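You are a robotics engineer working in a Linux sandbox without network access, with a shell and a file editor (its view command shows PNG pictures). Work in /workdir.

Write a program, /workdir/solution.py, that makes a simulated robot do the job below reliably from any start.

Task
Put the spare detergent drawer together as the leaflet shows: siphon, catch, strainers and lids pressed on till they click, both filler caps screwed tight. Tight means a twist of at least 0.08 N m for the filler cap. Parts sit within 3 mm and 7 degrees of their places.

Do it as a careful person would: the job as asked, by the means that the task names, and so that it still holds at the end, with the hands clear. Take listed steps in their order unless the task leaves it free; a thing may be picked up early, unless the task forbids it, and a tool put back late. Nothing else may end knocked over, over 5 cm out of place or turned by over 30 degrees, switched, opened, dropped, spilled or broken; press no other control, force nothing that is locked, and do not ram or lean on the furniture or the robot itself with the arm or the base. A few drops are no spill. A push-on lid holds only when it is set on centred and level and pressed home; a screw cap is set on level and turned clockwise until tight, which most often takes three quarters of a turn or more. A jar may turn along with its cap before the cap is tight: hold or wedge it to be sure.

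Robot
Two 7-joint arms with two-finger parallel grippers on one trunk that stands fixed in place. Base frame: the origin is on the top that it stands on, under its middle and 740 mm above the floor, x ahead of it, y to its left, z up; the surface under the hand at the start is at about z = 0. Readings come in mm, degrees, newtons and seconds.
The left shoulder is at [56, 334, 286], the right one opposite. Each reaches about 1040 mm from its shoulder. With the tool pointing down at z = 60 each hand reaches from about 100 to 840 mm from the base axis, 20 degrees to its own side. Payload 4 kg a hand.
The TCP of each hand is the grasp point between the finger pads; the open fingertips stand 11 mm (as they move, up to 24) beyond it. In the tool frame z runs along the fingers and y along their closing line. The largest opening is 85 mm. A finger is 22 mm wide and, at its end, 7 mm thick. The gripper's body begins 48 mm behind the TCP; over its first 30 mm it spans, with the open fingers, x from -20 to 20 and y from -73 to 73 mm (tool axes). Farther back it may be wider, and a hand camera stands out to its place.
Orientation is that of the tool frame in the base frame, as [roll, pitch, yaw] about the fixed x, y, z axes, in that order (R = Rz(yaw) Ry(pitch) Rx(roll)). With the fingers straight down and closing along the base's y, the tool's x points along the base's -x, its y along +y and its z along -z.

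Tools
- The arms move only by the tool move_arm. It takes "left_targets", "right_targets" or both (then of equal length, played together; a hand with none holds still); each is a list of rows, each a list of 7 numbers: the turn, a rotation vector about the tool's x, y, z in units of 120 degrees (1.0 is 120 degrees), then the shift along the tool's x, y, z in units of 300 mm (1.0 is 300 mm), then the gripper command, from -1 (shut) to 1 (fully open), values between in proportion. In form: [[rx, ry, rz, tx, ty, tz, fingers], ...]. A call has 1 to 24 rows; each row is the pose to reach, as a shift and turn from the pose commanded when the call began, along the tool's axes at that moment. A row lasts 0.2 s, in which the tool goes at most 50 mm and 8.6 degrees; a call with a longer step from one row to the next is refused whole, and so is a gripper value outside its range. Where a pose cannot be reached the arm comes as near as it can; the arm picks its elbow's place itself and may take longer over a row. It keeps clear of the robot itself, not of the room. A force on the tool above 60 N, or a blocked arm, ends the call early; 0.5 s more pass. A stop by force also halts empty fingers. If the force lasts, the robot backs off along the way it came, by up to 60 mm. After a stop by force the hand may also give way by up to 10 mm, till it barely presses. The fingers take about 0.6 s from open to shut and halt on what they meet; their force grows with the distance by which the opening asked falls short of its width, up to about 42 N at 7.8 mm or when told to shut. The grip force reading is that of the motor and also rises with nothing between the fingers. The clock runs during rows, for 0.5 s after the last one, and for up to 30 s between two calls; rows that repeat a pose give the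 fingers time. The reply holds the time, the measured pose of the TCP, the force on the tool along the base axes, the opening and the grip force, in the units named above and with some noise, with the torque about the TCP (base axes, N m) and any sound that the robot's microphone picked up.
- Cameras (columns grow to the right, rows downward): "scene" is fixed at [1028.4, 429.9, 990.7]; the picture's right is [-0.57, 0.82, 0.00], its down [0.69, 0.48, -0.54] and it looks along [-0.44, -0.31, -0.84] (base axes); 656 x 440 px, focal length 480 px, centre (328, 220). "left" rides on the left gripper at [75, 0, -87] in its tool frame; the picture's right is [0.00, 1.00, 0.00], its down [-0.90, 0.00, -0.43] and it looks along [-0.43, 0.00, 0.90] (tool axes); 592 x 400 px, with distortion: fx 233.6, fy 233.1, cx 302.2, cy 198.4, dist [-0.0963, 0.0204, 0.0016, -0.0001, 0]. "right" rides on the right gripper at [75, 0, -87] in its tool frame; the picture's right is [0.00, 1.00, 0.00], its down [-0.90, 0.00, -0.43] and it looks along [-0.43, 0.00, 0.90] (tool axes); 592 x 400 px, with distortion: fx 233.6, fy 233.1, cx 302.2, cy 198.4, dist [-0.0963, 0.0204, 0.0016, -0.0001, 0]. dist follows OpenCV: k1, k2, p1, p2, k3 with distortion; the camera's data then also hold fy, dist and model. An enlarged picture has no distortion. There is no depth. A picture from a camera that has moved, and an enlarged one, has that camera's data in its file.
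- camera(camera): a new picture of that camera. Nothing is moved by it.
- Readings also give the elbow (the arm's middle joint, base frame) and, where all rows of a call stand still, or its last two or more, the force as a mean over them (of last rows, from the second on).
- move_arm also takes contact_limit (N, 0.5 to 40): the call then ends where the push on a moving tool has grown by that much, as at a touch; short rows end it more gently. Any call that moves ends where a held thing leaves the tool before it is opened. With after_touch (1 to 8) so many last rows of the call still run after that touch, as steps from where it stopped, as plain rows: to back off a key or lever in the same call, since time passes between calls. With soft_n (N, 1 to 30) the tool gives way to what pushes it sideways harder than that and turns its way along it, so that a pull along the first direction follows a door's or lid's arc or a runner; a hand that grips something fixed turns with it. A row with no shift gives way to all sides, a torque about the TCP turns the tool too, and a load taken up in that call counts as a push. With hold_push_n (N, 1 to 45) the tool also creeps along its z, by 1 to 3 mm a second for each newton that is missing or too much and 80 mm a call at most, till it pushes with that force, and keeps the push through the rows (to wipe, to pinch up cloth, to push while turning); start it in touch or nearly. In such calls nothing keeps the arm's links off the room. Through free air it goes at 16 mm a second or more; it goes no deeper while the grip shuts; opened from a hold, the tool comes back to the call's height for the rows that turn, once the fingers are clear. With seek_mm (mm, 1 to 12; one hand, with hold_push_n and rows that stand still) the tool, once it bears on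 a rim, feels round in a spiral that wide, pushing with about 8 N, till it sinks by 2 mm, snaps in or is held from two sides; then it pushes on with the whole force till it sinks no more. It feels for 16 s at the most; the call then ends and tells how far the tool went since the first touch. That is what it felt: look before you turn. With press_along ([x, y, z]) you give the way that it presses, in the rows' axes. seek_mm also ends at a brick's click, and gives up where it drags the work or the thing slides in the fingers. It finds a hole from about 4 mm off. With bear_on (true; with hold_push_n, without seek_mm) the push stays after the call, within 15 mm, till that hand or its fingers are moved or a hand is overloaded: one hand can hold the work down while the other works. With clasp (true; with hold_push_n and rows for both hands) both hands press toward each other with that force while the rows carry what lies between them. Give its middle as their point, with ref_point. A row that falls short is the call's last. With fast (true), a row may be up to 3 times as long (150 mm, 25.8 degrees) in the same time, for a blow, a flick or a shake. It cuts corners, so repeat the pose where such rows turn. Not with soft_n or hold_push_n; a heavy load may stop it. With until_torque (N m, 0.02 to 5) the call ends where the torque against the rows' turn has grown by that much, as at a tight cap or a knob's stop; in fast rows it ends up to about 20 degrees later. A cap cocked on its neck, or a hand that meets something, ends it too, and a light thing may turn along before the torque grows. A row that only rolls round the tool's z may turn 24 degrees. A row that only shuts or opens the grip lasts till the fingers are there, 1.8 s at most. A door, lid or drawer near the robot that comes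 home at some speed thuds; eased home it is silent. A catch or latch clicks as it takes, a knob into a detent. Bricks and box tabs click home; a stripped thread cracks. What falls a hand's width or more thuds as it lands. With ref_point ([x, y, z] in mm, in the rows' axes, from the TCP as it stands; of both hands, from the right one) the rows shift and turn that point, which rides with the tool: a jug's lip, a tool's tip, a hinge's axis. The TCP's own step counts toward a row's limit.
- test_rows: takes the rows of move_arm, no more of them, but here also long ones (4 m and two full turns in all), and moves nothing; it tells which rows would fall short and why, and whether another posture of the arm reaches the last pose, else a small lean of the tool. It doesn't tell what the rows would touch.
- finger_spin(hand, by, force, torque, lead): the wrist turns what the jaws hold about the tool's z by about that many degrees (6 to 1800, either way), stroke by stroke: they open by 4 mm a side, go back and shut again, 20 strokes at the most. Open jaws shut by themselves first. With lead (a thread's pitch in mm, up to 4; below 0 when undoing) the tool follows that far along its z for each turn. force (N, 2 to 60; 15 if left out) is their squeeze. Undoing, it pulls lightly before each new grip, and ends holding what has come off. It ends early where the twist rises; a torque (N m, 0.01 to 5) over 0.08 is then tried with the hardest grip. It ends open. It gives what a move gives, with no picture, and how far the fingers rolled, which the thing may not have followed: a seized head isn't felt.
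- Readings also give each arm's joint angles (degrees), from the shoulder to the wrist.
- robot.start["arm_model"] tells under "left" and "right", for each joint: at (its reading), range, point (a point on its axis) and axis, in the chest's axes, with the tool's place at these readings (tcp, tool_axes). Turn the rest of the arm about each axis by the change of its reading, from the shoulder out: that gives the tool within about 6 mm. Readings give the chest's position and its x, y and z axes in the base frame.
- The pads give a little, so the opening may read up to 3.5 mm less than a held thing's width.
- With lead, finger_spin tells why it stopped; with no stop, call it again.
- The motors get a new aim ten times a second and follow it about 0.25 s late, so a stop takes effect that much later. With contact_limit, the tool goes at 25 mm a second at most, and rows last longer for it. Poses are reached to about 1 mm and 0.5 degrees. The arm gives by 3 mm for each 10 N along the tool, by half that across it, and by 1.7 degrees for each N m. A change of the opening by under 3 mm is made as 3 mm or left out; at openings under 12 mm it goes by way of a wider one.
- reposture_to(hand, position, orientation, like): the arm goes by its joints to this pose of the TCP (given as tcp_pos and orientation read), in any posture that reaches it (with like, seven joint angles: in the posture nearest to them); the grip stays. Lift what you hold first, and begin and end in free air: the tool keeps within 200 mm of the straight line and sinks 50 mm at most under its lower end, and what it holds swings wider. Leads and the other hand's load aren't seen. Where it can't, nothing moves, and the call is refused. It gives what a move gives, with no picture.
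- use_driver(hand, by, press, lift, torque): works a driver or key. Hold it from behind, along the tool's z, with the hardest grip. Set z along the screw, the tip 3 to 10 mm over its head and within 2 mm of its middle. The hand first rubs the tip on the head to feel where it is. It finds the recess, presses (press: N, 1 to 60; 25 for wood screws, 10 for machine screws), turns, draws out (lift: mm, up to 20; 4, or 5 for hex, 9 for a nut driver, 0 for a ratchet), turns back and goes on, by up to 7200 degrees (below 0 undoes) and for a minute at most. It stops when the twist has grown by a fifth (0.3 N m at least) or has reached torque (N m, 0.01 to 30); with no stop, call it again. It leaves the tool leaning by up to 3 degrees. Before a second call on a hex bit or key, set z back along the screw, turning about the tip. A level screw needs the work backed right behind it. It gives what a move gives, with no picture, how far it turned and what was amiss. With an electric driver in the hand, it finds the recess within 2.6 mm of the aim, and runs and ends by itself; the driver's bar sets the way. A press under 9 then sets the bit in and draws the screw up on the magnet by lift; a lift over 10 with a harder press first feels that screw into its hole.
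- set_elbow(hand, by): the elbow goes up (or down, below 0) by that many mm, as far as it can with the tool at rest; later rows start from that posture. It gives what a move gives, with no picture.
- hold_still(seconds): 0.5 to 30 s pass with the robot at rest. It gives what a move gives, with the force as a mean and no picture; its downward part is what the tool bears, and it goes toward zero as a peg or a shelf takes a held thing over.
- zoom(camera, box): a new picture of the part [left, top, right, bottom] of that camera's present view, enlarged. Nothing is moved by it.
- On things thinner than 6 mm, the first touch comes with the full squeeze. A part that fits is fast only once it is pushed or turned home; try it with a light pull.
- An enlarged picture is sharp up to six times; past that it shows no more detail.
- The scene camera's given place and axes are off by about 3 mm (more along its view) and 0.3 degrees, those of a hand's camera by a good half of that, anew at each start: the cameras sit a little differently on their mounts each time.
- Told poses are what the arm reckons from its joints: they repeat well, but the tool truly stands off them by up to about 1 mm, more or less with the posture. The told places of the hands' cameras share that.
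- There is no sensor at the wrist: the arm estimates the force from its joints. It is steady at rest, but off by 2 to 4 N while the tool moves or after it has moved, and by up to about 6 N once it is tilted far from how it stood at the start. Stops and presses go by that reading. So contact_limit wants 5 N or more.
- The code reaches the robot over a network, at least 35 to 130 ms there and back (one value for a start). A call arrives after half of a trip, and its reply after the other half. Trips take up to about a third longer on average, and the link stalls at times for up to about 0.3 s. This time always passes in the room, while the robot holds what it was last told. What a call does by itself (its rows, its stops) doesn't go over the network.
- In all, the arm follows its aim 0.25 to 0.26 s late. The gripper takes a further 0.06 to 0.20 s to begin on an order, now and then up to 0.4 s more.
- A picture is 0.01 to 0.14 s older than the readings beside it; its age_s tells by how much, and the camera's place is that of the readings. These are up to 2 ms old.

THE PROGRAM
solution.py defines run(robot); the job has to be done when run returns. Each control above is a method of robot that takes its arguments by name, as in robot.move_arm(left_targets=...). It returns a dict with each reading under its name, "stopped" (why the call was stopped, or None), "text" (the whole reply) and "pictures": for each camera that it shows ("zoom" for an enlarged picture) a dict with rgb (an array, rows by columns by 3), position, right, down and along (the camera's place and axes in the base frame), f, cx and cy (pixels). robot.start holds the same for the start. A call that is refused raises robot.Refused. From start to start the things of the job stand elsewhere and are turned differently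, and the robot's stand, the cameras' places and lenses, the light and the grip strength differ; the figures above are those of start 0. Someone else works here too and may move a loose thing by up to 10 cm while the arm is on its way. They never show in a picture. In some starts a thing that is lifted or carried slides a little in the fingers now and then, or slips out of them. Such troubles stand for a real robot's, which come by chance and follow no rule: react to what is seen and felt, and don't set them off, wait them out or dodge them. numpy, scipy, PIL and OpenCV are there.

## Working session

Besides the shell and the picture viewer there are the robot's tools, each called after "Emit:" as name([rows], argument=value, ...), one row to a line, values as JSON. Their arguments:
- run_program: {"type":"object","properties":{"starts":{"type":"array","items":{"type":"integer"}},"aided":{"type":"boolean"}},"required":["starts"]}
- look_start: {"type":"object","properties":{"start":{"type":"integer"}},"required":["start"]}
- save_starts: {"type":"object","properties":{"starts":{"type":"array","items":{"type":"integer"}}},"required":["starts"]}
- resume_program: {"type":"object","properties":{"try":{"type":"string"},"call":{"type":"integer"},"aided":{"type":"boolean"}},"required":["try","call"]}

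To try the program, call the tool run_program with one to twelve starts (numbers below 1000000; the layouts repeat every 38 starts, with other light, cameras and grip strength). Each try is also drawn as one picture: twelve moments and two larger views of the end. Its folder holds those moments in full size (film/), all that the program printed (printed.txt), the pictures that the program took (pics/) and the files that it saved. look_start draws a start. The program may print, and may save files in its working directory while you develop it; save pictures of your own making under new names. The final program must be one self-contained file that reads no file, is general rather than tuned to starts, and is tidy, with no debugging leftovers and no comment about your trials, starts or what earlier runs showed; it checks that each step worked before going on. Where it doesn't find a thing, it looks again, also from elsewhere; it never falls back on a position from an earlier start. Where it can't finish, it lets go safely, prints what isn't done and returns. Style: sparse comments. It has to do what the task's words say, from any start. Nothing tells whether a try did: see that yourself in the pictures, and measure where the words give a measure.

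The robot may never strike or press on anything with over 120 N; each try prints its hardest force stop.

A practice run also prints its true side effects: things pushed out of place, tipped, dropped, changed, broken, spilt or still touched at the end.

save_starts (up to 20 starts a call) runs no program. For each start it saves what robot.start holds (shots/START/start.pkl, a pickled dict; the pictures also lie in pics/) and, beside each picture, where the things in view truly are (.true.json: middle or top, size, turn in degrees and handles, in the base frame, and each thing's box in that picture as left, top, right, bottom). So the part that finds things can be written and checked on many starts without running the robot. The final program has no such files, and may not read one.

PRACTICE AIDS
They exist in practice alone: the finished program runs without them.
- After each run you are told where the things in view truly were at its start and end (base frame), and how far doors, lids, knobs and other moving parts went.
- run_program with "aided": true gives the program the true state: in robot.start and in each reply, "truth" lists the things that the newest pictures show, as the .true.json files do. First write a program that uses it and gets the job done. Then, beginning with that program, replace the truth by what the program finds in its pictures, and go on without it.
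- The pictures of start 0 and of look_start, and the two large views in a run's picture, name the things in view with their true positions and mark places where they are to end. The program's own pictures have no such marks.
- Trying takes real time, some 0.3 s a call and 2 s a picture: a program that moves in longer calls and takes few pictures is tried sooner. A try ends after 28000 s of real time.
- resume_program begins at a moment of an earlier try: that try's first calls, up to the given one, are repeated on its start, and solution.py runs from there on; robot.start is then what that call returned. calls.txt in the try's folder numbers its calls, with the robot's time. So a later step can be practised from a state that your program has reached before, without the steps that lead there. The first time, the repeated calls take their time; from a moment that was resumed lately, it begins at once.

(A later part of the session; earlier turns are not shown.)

Emit:
run_program(starts=[38,40,49])

```text
start 38: the program ran to its end; ended at 0 s after 0 calls; force stops 0; side effects: none; picture: runs/025_start38/film.png
truly, at the start (base frame, mm): detergent drawer tray middle [617.0, -39.0, 23.0], turned 86.0 degrees; powder flap middle [953.0, -120.0, 32.0], turned -59.0 degrees; drawer front middle [384.0, -24.0, 37.0], turned -155.0 degrees; detergent tank middle [531.0, 249.0, 30.0], turned -83.0 degrees; softener tank middle [374.0, 202.0, 30.0], turned 2.0 degrees; siphon cap middle [182.0, 31.0, 11.0], turned 170.0 degrees; release catch middle [776.0, 255.0, 9.0], turned 1.0 degrees; strainer middle [555.0, 150.0, 9.0], turned 96.0 degrees; detergent tank lid middle [802.0, 45.0, 11.0], turned 179.0 degrees; filler cap middle [492.0,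 125.0, 8.0], turned 151.0 degrees; strainer middle [233.0, -135.0, 9.0], turned -132.0 degrees; softener tank lid middle [238.0, 270.0, 11.0], turned -99.0 degrees; filler cap middle [126.0, -85.0, 8.0], turned -115.0 degrees; leaflet middle [477.0, -305.0, 133.0], turned 179.0 degrees
truly, at the end (base frame, mm): detergent drawer tray middle [617.0, -39.0, 23.0], turned 86.0 degrees; powder flap middle [953.0, -120.0, 32.0], turned -59.0 degrees; drawer front middle [384.0, -24.0, 37.0], turned -155.0 degrees; detergent tank middle [531.0, 249.0, 30.0], turned -83.0 degrees; softener tank middle [374.0, 202.0, 30.0], turned 2.0 degrees; siphon cap middle [182.0, 31.0, 11.0], turned 170.0 degrees; release catch middle [776.0, 255.0, 9.0], turned 1.0 degrees; strainer middle [555.0, 150.0, 9.0], turned 96.0 degrees; detergent tank lid middle [802.0, 45.0, 11.0], turned 179.0 degrees; filler cap middle [492.0, 125.0, 8.0], turned 151.0 degrees; strainer middle [233.0, -135.0, 9.0], turned -132.0 degrees; softener tank lid middle [238.0, 270.0, 11.0], turned -99.0 degrees; filler cap middle [126.0, -85.0, 8.0], turned -115.0 degrees; leaflet middle [477.0, -305.0, 133.0], turned 179.0 degrees

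start 40: the program ran to its end; ended at 0 s after 0 calls; force stops 0; side effects: none; picture: runs/025_start40/film.png
truly, at the start (base frame, mm): detergent drawer tray middle [318.0, -85.0, 23.0], turned -85.0 degrees; powder flap middle [420.0, 155.0, 32.0], turned 42.0 degrees; drawer front middle [550.0, -394.0, 37.0], turned -80.0 degrees; detergent tank middle [262.0, 55.0, 30.0], turned -88.0 degrees; softener tank middle [290.0, -235.0, 30.0], turned -83.0 degrees; siphon cap middle [76.0, -237.0, 11.0], turned 164.0 degrees; release catch middle [306.0, 319.0, 9.0], turned -21.0 degrees; strainer middle [479.0, 242.0, 9.0], turned 21.0 degrees; detergent tank lid middle [235.0, 148.0, 11.0], turned -100.0 degrees; filler cap middle [534.0, 309.0, 8.0], turned 108.0 degrees; strainer middle [319.0, -389.0, 9.0], turned -69.0 degrees; softener tank lid middle [222.0, -515.0, 11.0], turned 59.0 degrees; filler cap middle [184.0, -376.0, 8.0], turned 18.0 degrees; catch block middle [428.0, 230.0, 9.0], turned -90.0 degrees; leaflet middle [609.0, -47.0, 133.0], turned -100.0 degrees; dish brush middle [648.0, 430.0, 20.0], turned -82.0 degrees
truly, at the end (base frame, mm): detergent drawer tray middle [318.0, -85.0, 23.0], turned -85.0 degrees; powder flap middle [420.0, 155.0, 32.0], turned 42.0 degrees; drawer front middle [550.0, -394.0, 37.0], turned -80.0 degrees; detergent tank middle [262.0, 55.0, 30.0], turned -88.0 degrees; softener tank middle [290.0, -235.0, 30.0], turned -83.0 degrees; siphon cap middle [76.0, -237.0, 11.0], turned 164.0 degrees; release catch middle [306.0, 319.0, 9.0], turned -21.0 degrees; strainer middle [479.0, 242.0, 9.0], turned 21.0 degrees; detergent tank lid middle [235.0, 148.0, 11.0], turned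 -100.0 degrees; filler cap middle [534.0, 309.0, 8.0], turned 108.0 degrees; strainer middle [319.0, -389.0, 9.0], turned -69.0 degrees; softener tank lid middle [222.0, -515.0, 11.0], turned 59.0 degrees; filler cap middle [184.0, -376.0, 8.0], turned 18.0 degrees; catch block middle [428.0, 230.0, 9.0], turned -90.0 degrees; leaflet middle [609.0, -47.0, 133.0], turned -100.0 degrees; dish brush middle [648.0, 430.0, 20.0], turned -82.0 degrees

start 49: the program ran to its end; ended at 0 s after 0 calls; force stops 0; side effects: none; picture: runs/025_start49/film.png
truly, at the start (base frame, mm): detergent drawer tray middle [263.0, -230.0, 23.0], turned -87.0 degrees; powder flap middle [369.0, -13.0, 32.0], turned 79.0 degrees; drawer front middle [424.0, -350.0, 37.0], turned -100.0 degrees; detergent tank middle [222.0, -76.0, 30.0], turned -94.0 degrees; softener tank middle [249.0, -445.0, 30.0], turned -101.0 degrees; siphon cap middle [516.0, -559.0, 11.0], turned 116.0 degrees; release catch middle [46.0, 84.0, 9.0], turned 139.0 degrees; strainer middle [424.0, -37.0, 9.0], turned -47.0 degrees; detergent tank lid middle [211.0, 64.0, 11.0], turned 74.0 degrees; filler cap middle [460.0, 40.0, 8.0], turned 5.0 degrees; strainer middle [320.0, -367.0, 9.0], turned -55.0 degrees; softener tank lid middle [19.0, -495.0, 11.0], turned 150.0 degrees; filler cap middle [122.0, -630.0, 8.0], turned 109.0 degrees; leaflet middle [592.0, -213.0, 133.0], turned -94.0 degrees; catch block middle [378.0, 80.0, 9.0], turned -90.0 degrees; plastic cup middle [598.0, -870.0, 50.0], turned -90.0 degrees
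truly, at the end (base frame, mm): detergent drawer tray middle [263.0, -230.0, 23.0], turned -87.0 degrees; powder flap middle [369.0, -13.0, 32.0], turned 79.0 degrees; drawer front middle [424.0, -350.0, 37.0], turned -100.0 degrees; detergent tank middle [222.0, -76.0, 30.0], turned -94.0 degrees; softener tank middle [249.0, -445.0, 30.0], turned -101.0 degrees; siphon cap middle [516.0, -559.0, 11.0], turned 116.0 degrees; release catch middle [46.0, 84.0, 9.0], turned 139.0 degrees; strainer middle [424.0, -37.0, 9.0], turned -47.0 degrees; detergent tank lid middle [211.0, 64.0, 11.0], turned 74.0 degrees; filler cap middle [460.0, 40.0, 8.0], turned 5.0 degrees; strainer middle [320.0, -367.0, 9.0], turned -55.0 degrees; softener tank lid middle [19.0, -495.0, 11.0], turned 150.0 degrees; filler cap middle [122.0, -630.0, 8.0], turned 109.0 degrees; leaflet middle [592.0, -213.0, 133.0], turned -94.0 degrees; catch block middle [378.0, 80.0, 9.0], turned -90.0 degrees; plastic cup middle [598.0, -870.0, 50.0], turned -90.0 degrees
```

```bash
cd /workdir && ls -la --time-style=full-iso runs | tail -4 && for r in $(ls runs | tail -3); do echo $r; ./lg $r | grep -v fit; done
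```

```text
drwxr-xr-x  3 agent agent 4096 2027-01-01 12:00:06.099364004 +0000 024_start22
drwxr-xr-x  4 agent agent 4096 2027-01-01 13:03:55.511503966 +0000 025_start38
drwxr-xr-x  4 agent agent 4096 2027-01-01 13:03:55.415503962 +0000 025_start40
drwxr-xr-x  4 agent agent 4096 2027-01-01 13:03:55.467503964 +0000 025_start49
025_start38
 0.0 Traceback (most recent call last):
 File "solution.py", line 1686, in run
 try: job.survey()
 ~~~~~~~~~~^^
 File "solution.py", line 1663, in g
 if save: dump(self)
 ~~~~^^^^^^
 File "solution.py", line 1650, in dump
 pickle.dump((st,s,_CALLS[0]),open(f'state{_CALLS[0]:04d}.pkl','wb'))
 ~~~~~~~~~~~^^^^^^^^^^^^^^^^^^^^^^^^^^^^^^^^^^^^^^^^^^^^^^^^^^^^^^^^^
_pickle.PicklingError: Can't pickle <class '<run_path>.Shape'>: import of module '<run_path>' failed

 0.0 done 0.4621157 0 [False, False] 0
025_start40
 0.0 Traceback (most recent call last):
 File "solution.py", line 1686, in run
 try: job.survey()
 ~~~~~~~~~~^^
 File "solution.py", line 1663, in g
 if save: dump(self)
 ~~~~^^^^^^
 File "solution.py", line 1650, in dump
 pickle.dump((st,s,_CALLS[0]),open(f'state{_CALLS[0]:04d}.pkl','wb'))
 ~~~~~~~~~~~^^^^^^^^^^^^^^^^^^^^^^^^^^^^^^^^^^^^^^^^^^^^^^^^^^^^^^^^^
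_pickle.PicklingError: Can't pickle <class '<run_path>.Shape'>: import of module '<run_path>' failed

 0.0 done 0.46645496 0 [False, False] 0
025_start49
 0.0 Traceback (most recent call last):
 File "solution.py", line 1686, in run
 try: job.survey()
 ~~~~~~~~~~^^
 File "solution.py", line 1663, in g
 if save: dump(self)
 ~~~~^^^^^^
 File "solution.py", line 1650, in dump
 pickle.dump((st,s,_CALLS[0]),open(f'state{_CALLS[0]:04d}.pkl','wb'))
 ~~~~~~~~~~~^^^^^^^^^^^^^^^^^^^^^^^^^^^^^^^^^^^^^^^^^^^^^^^^^^^^^^^^^
_pickle.PicklingError: Can't pickle <class '<run_path>.Shape'>: import of module '<run_path>' failed

 0.0 done 0.47314387 0 [False, False] 0
```

```bash
cd /workdir && export OPENBLAS_NUM_THREADS=1 && sed -i "s/'fixtures','scene')/'fixtures','mast')/" dev/spy.py && cat > dev/fake.py <<'EOF'
# offline kinematic stand-in for smoke tests: python3 dev/fake.py LAYOUT [dev files]
import sys,os
exec(open('/workdir/dev/lib.py').read())
COL={'tray':(160,155,140),'flap':(45,105,170),'catch':(200,110,40),'siphon':(50,140,70),'strainer':(185,183,175),'filler':(190,188,180),'detergent':(40,95,165),'softener':(190,105,125),'front':(105,135,95),'leaflet':(175,172,158),'block':(170,135,85)}
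def faces(solid):
    if not hasattr(solid,'F'):
        solid.F=[]
        for pl in solid.planes:
            P=solid.points[np.abs(solid.points@pl[:3]+pl[3]+solid.radius)<.02]+pl[:3]*solid.radius
            if len(P)<3: continue
            c=P.mean(0); u=unit(P[0]-c); v=np.cross(pl[:3],u); P=P[np.argsort(np.arctan2((P-c)@v,(P-c)@u))]
            solid.F.append((P+unit(P-c)*solid.radius*1.2,pl[:3]))
    return solid.F
def render(C,f,cx,cy,items,size=(592,399)):
    W,H=size; img=np.full((H,W,3),100.,np.float32); zb=np.zeros((H,W),np.float32); back=inverse(C)
    U,V=np.meshgrid((np.arange(W,dtype=np.float32)+.5-cx)/f,(np.arange(H,dtype=np.float32)+.5-cy)/f)
    for shape,T,col in items:
        M=back@T; c=apply(M,shape.middle)
        if c[2]<-shape.reach: continue
        for s in shape.solids:
            for P,n in faces(s):
                Q=apply(M,P); m=M[:3,:3]@n; d=m@Q[0]
                if d>=0 or Q[:,2].max()<8: continue
                if Q[:,2].min()<8:
                    R=[]
                    for a,b in zip(Q,np.roll(Q,-1,0)):
                        if a[2]>=8: R.append(a)
                        if (a[2]>=8)!=(b[2]>=8): R.append(a+(b-a)*(8-a[2])/(b[2]-a[2]))
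                    Q=np.array(R)
                p=np.clip(Q[:,:2]/Q[:,2:]*f+(cx-.5,cy-.5),-3e4,3e4); lo=np.maximum(p.min(0),0).astype(int); hi=np.minimum(p.max(0)+2,size).astype(int)
                if (hi<=lo).any(): continue
                k=np.zeros((hi[1]-lo[1],hi[0]-lo[0]),np.uint8); cv2.fillConvexPoly(k,((p-lo)*16).astype(np.int32),1,8,4)
                sl=slice(lo[1],hi[1]),slice(lo[0],hi[0]); iz=(m[0]*U[sl]+m[1]*V[sl]+m[2])/d; k=(k>0)&(iz>zb[sl])
                zb[sl][k]=iz[k]; img[sl][k]=np.array(col)*(.8+.2*(T[:3,:3]@n)@(.4,.5,.77))*(.8+.2*min(apply(T,P)[:,2].mean()/30,1))*1.15
    return np.clip(cv2.GaussianBlur(img,(0,0),.8)+np.random.normal(size=img.shape),0,255).astype(np.uint8)
class Fake:
    class Refused(Exception): pass
    def __init__(s,i,events=()):
        s.start=pickle.load(open(f'/workdir/shots/{i}/start.pkl','rb')); s.t=0; s.n=0; s.events=dict(events); s.grabs=0; s.lifts=0
        s.H={n:Hand(s,n) for n in('left','right')}; s.H['left'].other=s.H['right']; s.H['right'].other=s.H['left']
        s.leaflet,s.tray,s.block,s.parts=the_things(); TT=truth_of(i); from_truth(TT,s.leaflet,s.tray,s.parts)
        for b in TT:
            if b['name']=='catch block': s.block.put(pose(turn(Z,b['yaw']),np.r_[b['centre'][:2],0]))
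        s.all=[t for t in [s.leaflet,s.tray,s.block]+s.parts if t.known]
        for h in s.H.values(): h.off=h.T@inverse(h.arm.forward(h.q)[2][0]); h.held=None
    def reply(s,stopped=None,**k):
        r=dict(time=s.t,stopped=stopped,text='',pictures={},**k)
        for n,h in s.H.items(): r.update({n+'_orientation':Rotation.from_matrix(h.T[:3,:3]).as_euler('xyz',degrees=True),n+'_tcp_pos':h.T[:3,3].copy(),n+'_joint angles':h.q.copy(),n+'_force':[0,0,0],n+'_moment':[0,0,0],n+'_opening':h.opening})
        return r
    def zoom(s,camera,box):
        p=s.start['pictures'][camera]; s.t+=.1
        items=[(t.shape,t.T,next(c for k,c in COL.items() if k in t.name)) for t in s.all]
        for h in s.H.values(): items+=[(pad_shape(int(h.opening)),h.T,(30,30,30))]+[(a,b,(150,150,150)) for a,b in h.blockers()[1:]]+[(Shape(finger_shape(int(h.opening)).solids[4:],step=200),h.T,(30,30,30))]
        C=View(p).told if camera=='scene' else s.H[camera].T@CAMERA
        b=np.array(box,float).reshape(2,2); K=np.array([[p['f'],0,p['cx']],[0,p['f'],p['cy']],[0,0,1]])
        n=cv2.undistortPoints(b[:,None],K,np.array(p.get('dist',[0.]*5)))[:,0]; f=592/(n[1,0]-n[0,0]); cx,cy=(296,199.5)-n.mean(0)*f
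        r=s.reply(); r['pictures']={'zoom':dict(rgb=render(C,f,cx,cy,items),position=C[:3,3],right=C[:3,0],down=C[:3,1],along=C[:3,2],f=f,cx=cx,cy=cy)}; return r
    def seat_of(s,t):
        for p in s.parts:
            if p.kind is t.kind and (p.parent is s.tray or p.parent.fast):
                o=(inverse(p.home)@t.T)[:3,3]
                if np.hypot(*o[:2])<4 and o[2]<p.entry+5 and t.T[2,2]>.98: return p,o
        return None,None
    def fall(s,t):
        t.put(pose(turn(Z,np.random.uniform(360)),np.r_[t.middle[:2],0])@t.kind.rests[np.random.randint(len(t.kind.rests))]); s.free(t)
    def free(s,t):
        T=t.T
        for r in range(0,300,2):
            a=np.random.uniform(7); t.put(shifted(T,r*np.array([np.cos(a),np.sin(a),0])))
            if all(t.shape.boxes.at(t.T).gap(o.shape.boxes.at(o.T))[0]>15 for o in s.all if o is not t) and t.middle[0]>120: return
    def bump(s,h):
        body=gripper_boxes(int(h.opening),0.).at(h.T); body=Boxes(body.poses,body.half,0.)
        for t in s.all:
            if t is not h.held and body.gap(t.shape.boxes.at(t.T))[0]<-1.5: print('   BUMP',h.name,t.name,s.t)
    def move_arm(s,left_targets=None,right_targets=None,**k):
        h=s.H['left' if left_targets else 'right']; rows=np.array(left_targets or right_targets); T0=h.T; stop=None; heard={}; last=np.zeros(7)
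        for r in rows:
            if np.linalg.norm(r[3:6]-last[3:6])*300>50.01 or np.linalg.norm(r[:3]-last[:3])*120>(24 if not r[:2].any() and not r[3:6].any() else 8.61): raise s.Refused('step')
            last=r; T=T0@pose(Rotation.from_rotvec(r[:3]*120,degrees=True).as_matrix(),r[3:6]*300); s.t+=.2
            q,ok=h.arm.follow(h.q,T[None],6)
            if not ok[0] or h.arm.room(q)[0]<0: q,ok=h.arm.follow(np.clip(q,h.arm.limits[:,0]+8,h.arm.limits[:,1]-8),T[None],6)
            if not ok[0] or h.arm.room(q)[0]<0: stop='fell short'; break
            h.q,h.T=q[0],T
            if h.held is not None and h.held.base is h and h.held is not s.tray:
                p,o=s.seat_of(h.held); floor=p is not None and (0 if (np.abs(o[:2])<np.add(p.play,.3)).all() or o[2]<p.entry-3 else p.entry)
                depth=(floor-o[2]) if p is not None else -lowest(h.held.shape.boxes.at(h.held.T))[0]-(1 if h.held.kind.turns<5 else 2)
                if depth>.3: h.T=shifted(h.T,depth*Z); stop='the force on the tool changed by as much as was asked'; break
        s.t+=.5; want=(rows[-1,6]+1)*42.5
        if 'hold_push_n' in k and h.held is not None and k['hold_push_n']>20 and not getattr(h.held,'snapped',0): heard={'heard':'snap'}; h.held.snapped=1
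        if 'until_torque' in k: stop='torque'
        if h.held is not None and want>h.opening+1: s.release(h)
        if h.held is None:
            if want<h.opening-1:
                for t in s.all:
                    L=apply(inverse(h.T)@t.T,t.shape.at); tip=fingertip(h.opening)
                    L=L[(np.abs(L[:,0])<11)&(L[:,2]<tip)&(L[:,2]>tip-38)&(np.abs(L[:,1])<h.opening/2+1)]
                    if len(L)>1:
                        w=t.kind.grasps.widths; h.held=t; h.opening=float(w[np.abs(w-np.ptp(L[:,1])-1.5).argmin()])-.5
                        if not t.fast: t.put(t.T,h)
                        break
            if h.held is None: h.opening=want
        if h.held is None and h.T[2,3]<130:
            for t in s.parts:
                if t.known and not t.fast and t.base is None and np.linalg.norm(t.middle-h.T[:3,3])<90 and not getattr(t,'near',0):
                    t.near=1; s.grabs+=1
                    if s.events.get(f'move{s.grabs}'): t.put(shifted(t.T,[40,40,0])); s.free(t); print('   MOVED',t.name)
        s.bump(h)
        return s.reply(stop,**heard)
    def release(s,h):
        t,h.held=h.held,None
        if t.base is not h: return
        p,o=s.seat_of(t) if t is not s.tray else (None,0)
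        if h.other.held is t: t.put(t.T,h.other)
        elif p is not None and o[2]<3:
            if p is not t: t.base,t.local,p=p.base,p.local,p; t=p
            t.put(t.home,t.parent); t.fast=True
        elif lowest(t.shape.boxes.at(t.T))[0]<3: t.put(t.T)
        else: print('   DROP',t.name,o); s.fall(t)
    def finger_spin(s,hand,**k):
        h=s.H[hand]; s.release(h); h.opening=51.; s.t+=20; return s.reply('the twist at the wrist rose',**{'fingers rolled':100})
    def hold_still(s,seconds): s.t+=seconds; return s.reply()
    def reposture_to(s,hand,position,orientation,like):
        h=s.H[hand]; s.t+=np.abs(h.q-like).max()/20+.8; h.q=np.array(like); h.T=pose(Rotation.from_euler('xyz',orientation,degrees=True).as_matrix(),position)
        if h.held is not None:
            s.lifts+=1
            if s.events.get(f'slip{s.lifts}'): t,h.held=h.held,None; h.opening=0.; s.fall(t); print('   SLIP',t.name); return s.reply('the held thing left the tool')
        return s.reply()
if __name__=='__main__':
    lay=int(sys.argv[1]); R=Fake(lay,[(a,1) for a in sys.argv[2:] if not a.endswith('.py')]); W=types.SimpleNamespace(Hand=Hand)
    code=[open(f).read() for f in sys.argv[2:] if f.endswith('.py')]
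    os.makedirs(f'/tmp/f{lay}',exist_ok=True); os.chdir(f'/tmp/f{lay}')
    for c in code: exec(c)
    run(R); print(lay,'time',round(R.t),'cpu',round(time.process_time()),'not in:',[p.name for p in R.parts if not p.fast])
EOF
time python3 dev/fake.py 2 dev/spy.py dev/e8.py; cat /tmp/f2/log.txt | grep -v fit | cut -c1-200
```

```text
2 time 13 cpu 11 not in: ['powder flap', 'release catch', 'siphon cap', 'detergent tank', 'softener tank', 'strainer of the detergent tank', 'strainer of the softener tank', 'detergent lid', 'softener lid', 'filler cap of the detergent lid', 'filler cap of the softener lid', 'drawer front']
   0.0 #0 survey
   7.0 #48 search
   7.0 lookout right [115.7 -18.  398.6] ['siphon cap', 'filler cap o']
  13.2 done 11.490525207 55 [np.False_, np.False_] 0
real	0m11.466s
user	0m11.203s
sys	0m0.336s
```

```bash
cd /workdir && python3 dev/build.py dev/spy.py dev/e8.py && cat > t14.py <<'EOF'
# survey results against layout truth: python3 t14.py RUNPREFIX [v]
exec(open('dev/setup.py').read())
TR,FA={}, {}
for d in sorted(glob.glob(f'runs/{sys.argv[1]}*')):
    if not os.path.exists(d+'/rows.pkl'): continue
    n=int(d.split('start')[1]); H,room,leaflet,tray,parts=setup(n%38); blk=Thing('block',block_kind())
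    for b in truth_of(n%38):
        if b['name']=='catch block': blk.put(pose(turn(Z,b['yaw']),np.r_[b['centre'][:2],0]))
    A=[t for t in [leaflet,tray,blk]+parts if t.known]
    def err(name,T):
        best=(999,999)
        for t in A:
            if t.name.split(' of')[0]==name.split(' of')[0]:
                a=angle_between(t.T@t.kind.symmetries,T).min() if t.kind.turns<5 else np.degrees(np.arccos(np.clip(t.T[:3,2]@T[:3,2],-1,1)))
                best=min(best,(np.linalg.norm(apply(T,t.shape.middle)-t.middle),a))
        return best
    rows,final,clut=pickle.load(open(d+'/rows.pkl','rb'))
    out=[]
    for name,T in final:
        if T is None: out.append(f'{name} MISSING')
        else:
            e=err(name,T)
            if e[0]>4 or e[1]>4: out.append(f'{name[:12]} {e[0]:.0f}mm {e[1]:.0f}deg')
    L=open(d+'/log.txt').read()
    print(n,n%38,'lookouts',L.count('lookout'),L.strip().split('\n')[-1][:60].replace('np.','').replace('_',''),out)
    for name,T,s,w,seen,st,eye,call in rows:
        e=err(name,T); k=name.split(' of')[0]
        if e[0]<8 and e[1]<8: TR.setdefault(k,[]).append((w,s,n,call))
        elif e[0]>25 and (k!='block' or blk.known): FA.setdefault(k,[]).append((round(float(w),2),round(float(s),2),n,call))
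if len(sys.argv)>2:
  for k in TR: print(f'{k:15s}','true',np.percentile([r[0] for r in TR[k]],(0,10,50)),'false',sorted(FA.get(k,[]))[::-1][:4])
EOF
```

```text
(no output)
```

Emit:
run_program(starts=[38,40,49,57])

```text
start 38: the program ran to its end; ended at 32 s after 57 calls; force stops 0; side effects: none; picture: runs/026_start38/film.png
truly, at the start (base frame, mm): detergent drawer tray middle [617.0, -39.0, 23.0], turned 86.0 degrees; powder flap middle [953.0, -120.0, 32.0], turned -59.0 degrees; drawer front middle [384.0, -24.0, 37.0], turned -155.0 degrees; detergent tank middle [531.0, 249.0, 30.0], turned -83.0 degrees; softener tank middle [374.0, 202.0, 30.0], turned 2.0 degrees; siphon cap middle [182.0, 31.0, 11.0], turned 170.0 degrees; release catch middle [776.0, 255.0, 9.0], turned 1.0 degrees; strainer middle [555.0, 150.0, 9.0], turned 96.0 degrees; detergent tank lid middle [802.0, 45.0, 11.0], turned 179.0 degrees; filler cap middle [492.0, 125.0, 8.0], turned 151.0 degrees; strainer middle [233.0, -135.0, 9.0], turned -132.0 degrees; softener tank lid middle [238.0, 270.0, 11.0], turned -99.0 degrees; filler cap middle [126.0, -85.0, 8.0], turned -115.0 degrees; leaflet middle [477.0, -305.0, 133.0], turned 179.0 degrees
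truly, at the end (base frame, mm): detergent drawer tray middle [617.0, -39.0, 23.0], turned 86.0 degrees; powder flap middle [953.0, -120.0, 32.0], turned -59.0 degrees; drawer front middle [384.0, -24.0, 37.0], turned -155.0 degrees; detergent tank middle [531.0, 249.0, 30.0], turned -83.0 degrees; softener tank middle [374.0, 202.0, 30.0], turned 2.0 degrees; siphon cap middle [182.0, 31.0, 11.0], turned 170.0 degrees; release catch middle [776.0, 255.0, 9.0], turned 1.0 degrees; strainer middle [555.0, 150.0, 9.0], turned 96.0 degrees; detergent tank lid middle [802.0, 45.0, 11.0], turned 179.0 degrees; filler cap middle [492.0, 125.0, 8.0], turned 151.0 degrees; strainer middle [233.0, -135.0, 9.0], turned -132.0 degrees; softener tank lid middle [238.0, 270.0, 11.0], turned -99.0 degrees; filler cap middle [126.0, -85.0, 8.0], turned -115.0 degrees; leaflet middle [477.0, -305.0, 133.0], turned 179.0 degrees; catch block middle [880.0, -78.0, 9.0], turned 180.0 degrees

start 40: the program ran to its end; ended at 29 s after 69 calls; force stops 0; side effects: none; picture: runs/026_start40/film.png
truly, at the start (base frame, mm): detergent drawer tray middle [318.0, -85.0, 23.0], turned -85.0 degrees; powder flap middle [420.0, 155.0, 32.0], turned 42.0 degrees; drawer front middle [550.0, -394.0, 37.0], turned -80.0 degrees; detergent tank middle [262.0, 55.0, 30.0], turned -88.0 degrees; softener tank middle [290.0, -235.0, 30.0], turned -83.0 degrees; siphon cap middle [76.0, -237.0, 11.0], turned 164.0 degrees; release catch middle [306.0, 319.0, 9.0], turned -21.0 degrees; strainer middle [479.0, 242.0, 9.0], turned 21.0 degrees; detergent tank lid middle [235.0, 148.0, 11.0], turned -100.0 degrees; filler cap middle [534.0, 309.0, 8.0], turned 108.0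 degrees; strainer middle [319.0, -389.0, 9.0], turned -69.0 degrees; softener tank lid middle [222.0, -515.0, 11.0], turned 59.0 degrees; filler cap middle [184.0, -376.0, 8.0], turned 18.0 degrees; catch block middle [428.0, 230.0, 9.0], turned -90.0 degrees; leaflet middle [609.0, -47.0, 133.0], turned -100.0 degrees; dish brush middle [648.0, 430.0, 20.0], turned -82.0 degrees
truly, at the end (base frame, mm): detergent drawer tray middle [318.0, -85.0, 23.0], turned -85.0 degrees; powder flap middle [420.0, 155.0, 32.0], turned 42.0 degrees; drawer front middle [550.0, -394.0, 37.0], turned -80.0 degrees; detergent tank middle [262.0, 55.0, 30.0], turned -88.0 degrees; softener tank middle [290.0, -235.0, 30.0], turned -83.0 degrees; siphon cap middle [76.0, -237.0, 11.0], turned 164.0 degrees; release catch middle [306.0, 319.0, 9.0], turned -21.0 degrees; strainer middle [479.0, 242.0, 9.0], turned 21.0 degrees; detergent tank lid middle [235.0, 148.0, 11.0], turned -100.0 degrees; filler cap middle [534.0, 309.0, 8.0], turned 108.0 degrees; strainer middle [319.0, -389.0, 9.0], turned -69.0 degrees; softener tank lid middle [222.0, -515.0, 11.0], turned 59.0 degrees; filler cap middle [184.0, -376.0, 8.0], turned 18.0 degrees; leaflet middle [609.0, -47.0, 133.0], turned -100.0 degrees

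start 49: the program ran to its end; ended at 46 s after 74 calls; force stops 0; side effects: none; picture: runs/026_start49/film.png
truly, at the start (base frame, mm): detergent drawer tray middle [263.0, -230.0, 23.0], turned -87.0 degrees; powder flap middle [369.0, -13.0, 32.0], turned 79.0 degrees; drawer front middle [424.0, -350.0, 37.0], turned -100.0 degrees; detergent tank middle [222.0, -76.0, 30.0], turned -94.0 degrees; softener tank middle [249.0, -445.0, 30.0], turned -101.0 degrees; siphon cap middle [516.0, -559.0, 11.0], turned 116.0 degrees; release catch middle [46.0, 84.0, 9.0], turned 139.0 degrees; strainer middle [424.0, -37.0, 9.0], turned -47.0 degrees; detergent tank lid middle [211.0, 64.0, 11.0], turned 74.0 degrees; filler cap middle [460.0, 40.0, 8.0], turned 5.0 degrees; strainer middle [320.0, -367.0, 9.0], turned -55.0 degrees; softener tank lid middle [19.0, -495.0, 11.0], turned 150.0 degrees; filler cap middle [122.0, -630.0, 8.0], turned 109.0 degrees; leaflet middle [592.0, -213.0, 133.0], turned -94.0 degrees; catch block middle [378.0, 80.0, 9.0], turned -90.0 degrees; plastic cup middle [598.0, -870.0, 50.0], turned -90.0 degrees
truly, at the end (base frame, mm): detergent drawer tray middle [263.0, -230.0, 23.0], turned -87.0 degrees; powder flap middle [369.0, -13.0, 32.0], turned 79.0 degrees; drawer front middle [424.0, -350.0, 37.0], turned -100.0 degrees; detergent tank middle [222.0, -76.0, 30.0], turned -94.0 degrees; softener tank middle [249.0, -445.0, 30.0], turned -101.0 degrees; siphon cap middle [516.0, -559.0, 11.0], turned 116.0 degrees; release catch middle [46.0, 84.0, 9.0], turned 139.0 degrees; strainer middle [424.0, -37.0, 9.0], turned -47.0 degrees; detergent tank lid middle [211.0, 64.0, 11.0], turned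 74.0 degrees; filler cap middle [460.0, 40.0, 8.0], turned 5.0 degrees; strainer middle [320.0, -367.0, 9.0], turned -55.0 degrees; softener tank lid middle [19.0, -495.0, 11.0], turned 150.0 degrees; filler cap middle [122.0, -630.0, 8.0], turned 109.0 degrees

start 57: the program ran to its end; ended at 38 s after 70 calls; force stops 0; side effects: none; picture: runs/026_start57/film.png
truly, at the start (base frame, mm): detergent drawer tray middle [283.0, -342.0, 23.0], turned -90.0 degrees; powder flap middle [281.0, 60.0, 32.0], turned -60.0 degrees; drawer front middle [373.0, -540.0, 37.0], turned -90.0 degrees; detergent tank middle [131.0, -191.0, 30.0], turned 94.0 degrees; softener tank middle [28.0, -470.0, 30.0], turned 48.0 degrees; siphon cap middle [295.0, -551.0, 11.0], turned 32.0 degrees; release catch middle [48.0, -77.0, 9.0], turned -132.0 degrees; strainer middle [423.0, -139.0, 9.0], turned -36.0 degrees; detergent tank lid middle [260.0, -91.0, 11.0], turned 89.0 degrees; filler cap middle [438.0, 13.0, 8.0], turned 176.0 degrees; strainer middle [257.0, -741.0, 9.0], turned 32.0 degrees; softener tank lid middle [166.0, -607.0, 11.0], turned 96.0 degrees; filler cap middle [435.0, -557.0, 8.0], turned -143.0 degrees; leaflet middle [598.0, -401.0, 133.0], turned -90.0 degrees; catch block middle [378.0, -20.0, 9.0], turned -90.0 degrees; dish brush middle [598.0, 180.0, 20.0], turned -82.0 degrees
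truly, at the end (base frame, mm): detergent drawer tray middle [283.0, -342.0, 23.0], turned -90.0 degrees; powder flap middle [281.0, 60.0, 32.0], turned -60.0 degrees; drawer front middle [373.0, -540.0, 37.0], turned -90.0 degrees; detergent tank middle [131.0, -191.0, 30.0], turned 94.0 degrees; softener tank middle [28.0, -470.0, 30.0], turned 48.0 degrees; siphon cap middle [295.0, -551.0, 11.0], turned 32.0 degrees; strainer middle [423.0, -139.0, 9.0], turned -36.0 degrees; detergent tank lid middle [260.0, -91.0, 11.0], turned 89.0 degrees; filler cap middle [438.0, 13.0, 8.0], turned 176.0 degrees; strainer middle [257.0, -741.0, 9.0], turned 32.0 degrees; softener tank lid middle [166.0, -607.0, 11.0], turned 96.0 degrees; filler cap middle [435.0, -557.0, 8.0], turned -143.0 degrees; leaflet middle [598.0, -401.0, 133.0], turned -90.0 degrees
```

```bash
cd /workdir && export OPENBLAS_NUM_THREADS=1 && python3 t14.py 026 v; grep -h -v fit runs/026*/log.txt | cut -c1-170
```

```text
38 0 lookouts 3   31.5 done 16.940694397 57 [True, True] 0 ['block 999mm 999deg', 'powder flap 5mm 1deg', 'strainer of  2mm 180deg', 'strainer of  2mm 179deg']
40 2 lookouts 1   28.2 done 18.336363412 69 [True, True] 9 ['tray 5mm 0deg', 'strainer of  1mm 180deg', 'strainer of  2mm 180deg']
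49 11 lookouts 4   44.8 done 20.400762058 74 [True, True] 9 ['strainer of  2mm 180deg', 'filler cap o 4mm 0deg']
57 19 lookouts 2   36.1 done 18.930721994 70 [True, True] 8 ['strainer of  1mm 180deg', 'strainer of  1mm 179deg']
leaflet         true [0.45 0.47 0.52] false [(0.09, 0.31, 38, 9), (0.09, 0.27, 57, 9), (0.08, 0.31, 38, 9), (0.07, 0.32, 57, 9)]
tray            true [0.39 0.43 0.54] false [(0.21, 0.32, 40, 9), (0.19, 0.37, 40, 9), (0.13, 0.3, 40, 9), (0.1, 0.4, 57, 9)]
detergent tank  true [0.46 0.55 0.78] false [(0.19, 0.6, 38, 12), (0.13, 0.37, 40, 12), (0.09, 0.35, 49, 51), (0.09, 0.31, 57, 36)]
softener tank   true [0.19 0.19 0.78] false [(0.29, 0.47, 38, 14), (0.08, 0.36, 40, 16), (0.08, 0.27, 40, 15), (0.07, 0.22, 38, 15)]
detergent lid   true [0.52 0.53 0.58] false [(0.15, 0.46, 38, 17), (0.15, 0.45, 49, 55), (0.07, 0.33, 38, 18), (0.07, 0.27, 49, 56)]
softener lid    true [0.5  0.5  0.52] false [(0.15, 0.49, 38, 20), (0.13, 0.31, 40, 22), (0.12, 0.36, 49, 46), (0.09, 0.31, 57, 56)]
drawer front    true [0.6  0.62 0.67] false [(0.16, 0.37, 57, 13), (0.15, 0.51, 40, 24), (0.07, 0.25, 57, 13), (0.05, 0.35, 38, 26)]
release catch   true [0.68 0.71 0.8 ] false [(0.06, 0.27, 57, 23), (0.06, 0.23, 49, 26), (0.05, 0.29, 49, 26), (0.05, 0.21, 40, 33)]
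strainer        true [0.17 0.19 0.27] false [(0.11, 0.29, 57, 45), (0.11, 0.15, 57, 44), (0.1, 0.27, 40, 54), (0.09, 0.24, 38, 36)]
filler cap      true [0.29 0.31 0.45] false [(0.11, 0.26, 49, 39), (0.09, 0.25, 49, 41), (0.08, 0.22, 40, 58), (0.06, 0.24, 49, 39)]
powder flap     true [0.57 0.57 0.61] false [(0.05, 0.29, 57, 40), (0.05, 0.26, 57, 20), (0.03, 0.29, 38, 28), (0.03, 0.11, 57, 20)]
siphon cap      true [0.75 0.77 0.82] false [(0.07, 0.3, 49, 29), (0.04, 0.27, 49, 29), (0.03, 0.27, 49, 30), (0.03, 0.21, 57, 42)]
block           true [0.68 0.69 0.72] false [(0.1, 0.39, 40, 29), (0.09, 0.36, 49, 20), (0.08, 0.37, 40, 30), (0.07, 0.37, 49, 21)]
   0.0 #0 survey
   2.7 #48 search
   2.7 lookout right [ 569.3 -162.7  343.1] ['siphon cap', 'filler cap o']
  23.3 lookout right [ 691.6 -142.   348.2] ['siphon cap']
  26.5 lookout left [ 290.2 -101.2  333. ] ['siphon cap']
  31.5 done 16.940694397 57 [np.True_, np.True_] 0
   0.0 #0 survey
   3.2 #63 search
   3.2 lookout left [133.4  54.  377.5] ['siphon cap', 'softener lid', 'filler cap o']
  28.2 done 18.336363412 69 [np.True_, np.True_] 9
   0.0 #0 survey
   3.0 #47 search
   3.0 lookout left [  61.3 -141.1  350.9] ['release catc', 'detergent ta', 'detergent li', 'softener lid', 'filler cap o']
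  23.9 lookout left [ 224.7 -209.1  351.7] ['softener lid', 'filler cap o']
  28.9 lookout right [149.2 172.2 346.6] ['softener lid']
  28.9 #64 make_way left
  38.9 lookout right [ 280.7 -560.2  389.6] ['softener lid']
  44.8 done 20.400762058 74 [np.True_, np.True_] 9
   0.0 #0 survey
   3.8 #48 search
   3.8 lookout left [  87.1 -156.8  357.2] ['powder flap', 'release catc', 'detergent ta', 'softener tan', 'softener lid']
  28.4 lookout left [ 265.4 -319.2  349.2] ['softener tan', 'softener lid']
  28.4 #58 make_way right
  36.1 done 18.930721994 70 [np.True_, np.True_] 8
```

```bash
cd /workdir && export OPENBLAS_NUM_THREADS=1 && ls runs/026_start49/pics | head -8 && sed -n 1,12p meas.py | cut -c1-200; cat > t15.py <<'EOF'
exec(open('dev/setup.py').read())
def pic(d,call):
    f=glob.glob(f'{d}/pics/{call:03d}_*.png')[0]; j=json.load(open(f[:-3]+'json')); j['rgb']=cv2.imread(f)[:,:,::-1]; return j
ims=[]
for d in sorted(glob.glob('runs/026*')):
    rows,final,clut=pickle.load(open(d+'/rows.pkl','rb')); P={t.name:t for t in the_things()[3]}
    for name,T in final:
        if 'strainer' not in name: continue
        R=[r for r in rows if 'strainer' in r[0] and np.linalg.norm(apply(r[1],P[name].shape.middle)-apply(T,P[name].shape.middle))<6]
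        print(d[-2:],[(round(float(r[2]),2),round(float(r[3]),2),int(r[1][:3,2]@T[:3,2]>0)) for r in R])
        r=max(R,key=lambda r:r[3])
        for c in range(r[7],0,-1):
            try: v=View(pic(d,c))
            except Exception: continue
            u=v.project(apply(T,P[name].shape.middle))[0]
            if v.inside(u,60): break
        im=draw(v,[(P[name].shape,T)]); x,y=u.astype(int); ims.append(cv2.resize(cv2.copyMakeBorder(im,100,100,100,100,0)[y:y+200,x:x+200],None,fx=2,fy=2))
mont(ims,4,'v/a.png')
EOF
python3 t15.py
```

```text
000_left.json
000_left.png
000_right.json
000_right.png
000_scene.json
000_scene.png
002_zoom.json
002_zoom.png
import glob,json,pickle,sys,time
exec(open('src/a_geometry.py').read()); exec(open('src/c_vision.py').read())
from ortho import load
from mont import mont
from scipy.spatial import cKDTree
np.set_printoptions(precision=2,suppress=True,linewidth=160)
def draw(view,items,sc=1,gam=.7):
    im=(255*(np.clip(view.rgb,0,255)/255)**gam).astype(np.uint8)[:,:,::-1].copy()
    im=cv2.resize(im,None,fx=sc,fy=sc,interpolation=cv2.INTER_CUBIC)
    for shape,T in items:
        at,al,out,ln,rim=shape.edges_from(apply(inverse(T),view.eye)); at=apply(T,at)
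        s=view.sees(at); px=(view.project(at[s])[0]+.5)*sc-.5
38 [(0.65, 0.57, 1), (0.5, 0.27, 0)]
38 [(0.61, 0.42, 1), (0.45, 0.3, 0)]
40 [(0.67, 0.56, 1)]
40 [(0.64, 0.45, 1)]
49 [(0.65, 0.65, 1), (0.47, 0.22, 0)]
49 [(0.65, 0.65, 0), (0.47, 0.22, 1)]
57 [(0.61, 0.61, 1), (0.44, 0.17, 0)]
57 [(0.59, 0.4, 1), (0.45, 0.3, 0)]Traceback (most recent call last):
  File "/workdir/t15.py", line 17, in <module>
    im=draw(v,[(P[name].shape,T)]); x,y=u.astype(int); ims.append(cv2.resize(cv2.copyMakeBorder(im,100,100,100,100,0)[y:y+200,x:x+200],None,fx=2,fy=2))
                                                                  ~~~~~~~~~~^^^^^^^^^^^^^^^^^^^^^^^^^^^^^^^^^^^^^^^^^^^^^^^^^^^^^^^^^^^^^^^^^^^^^^^^^^
cv2.error: OpenCV(4.12.0) /io/opencv/modules/imgproc/src/resize.cpp:4208: error: (-215:Assertion failed) !ssize.empty() in function 'resize'
```

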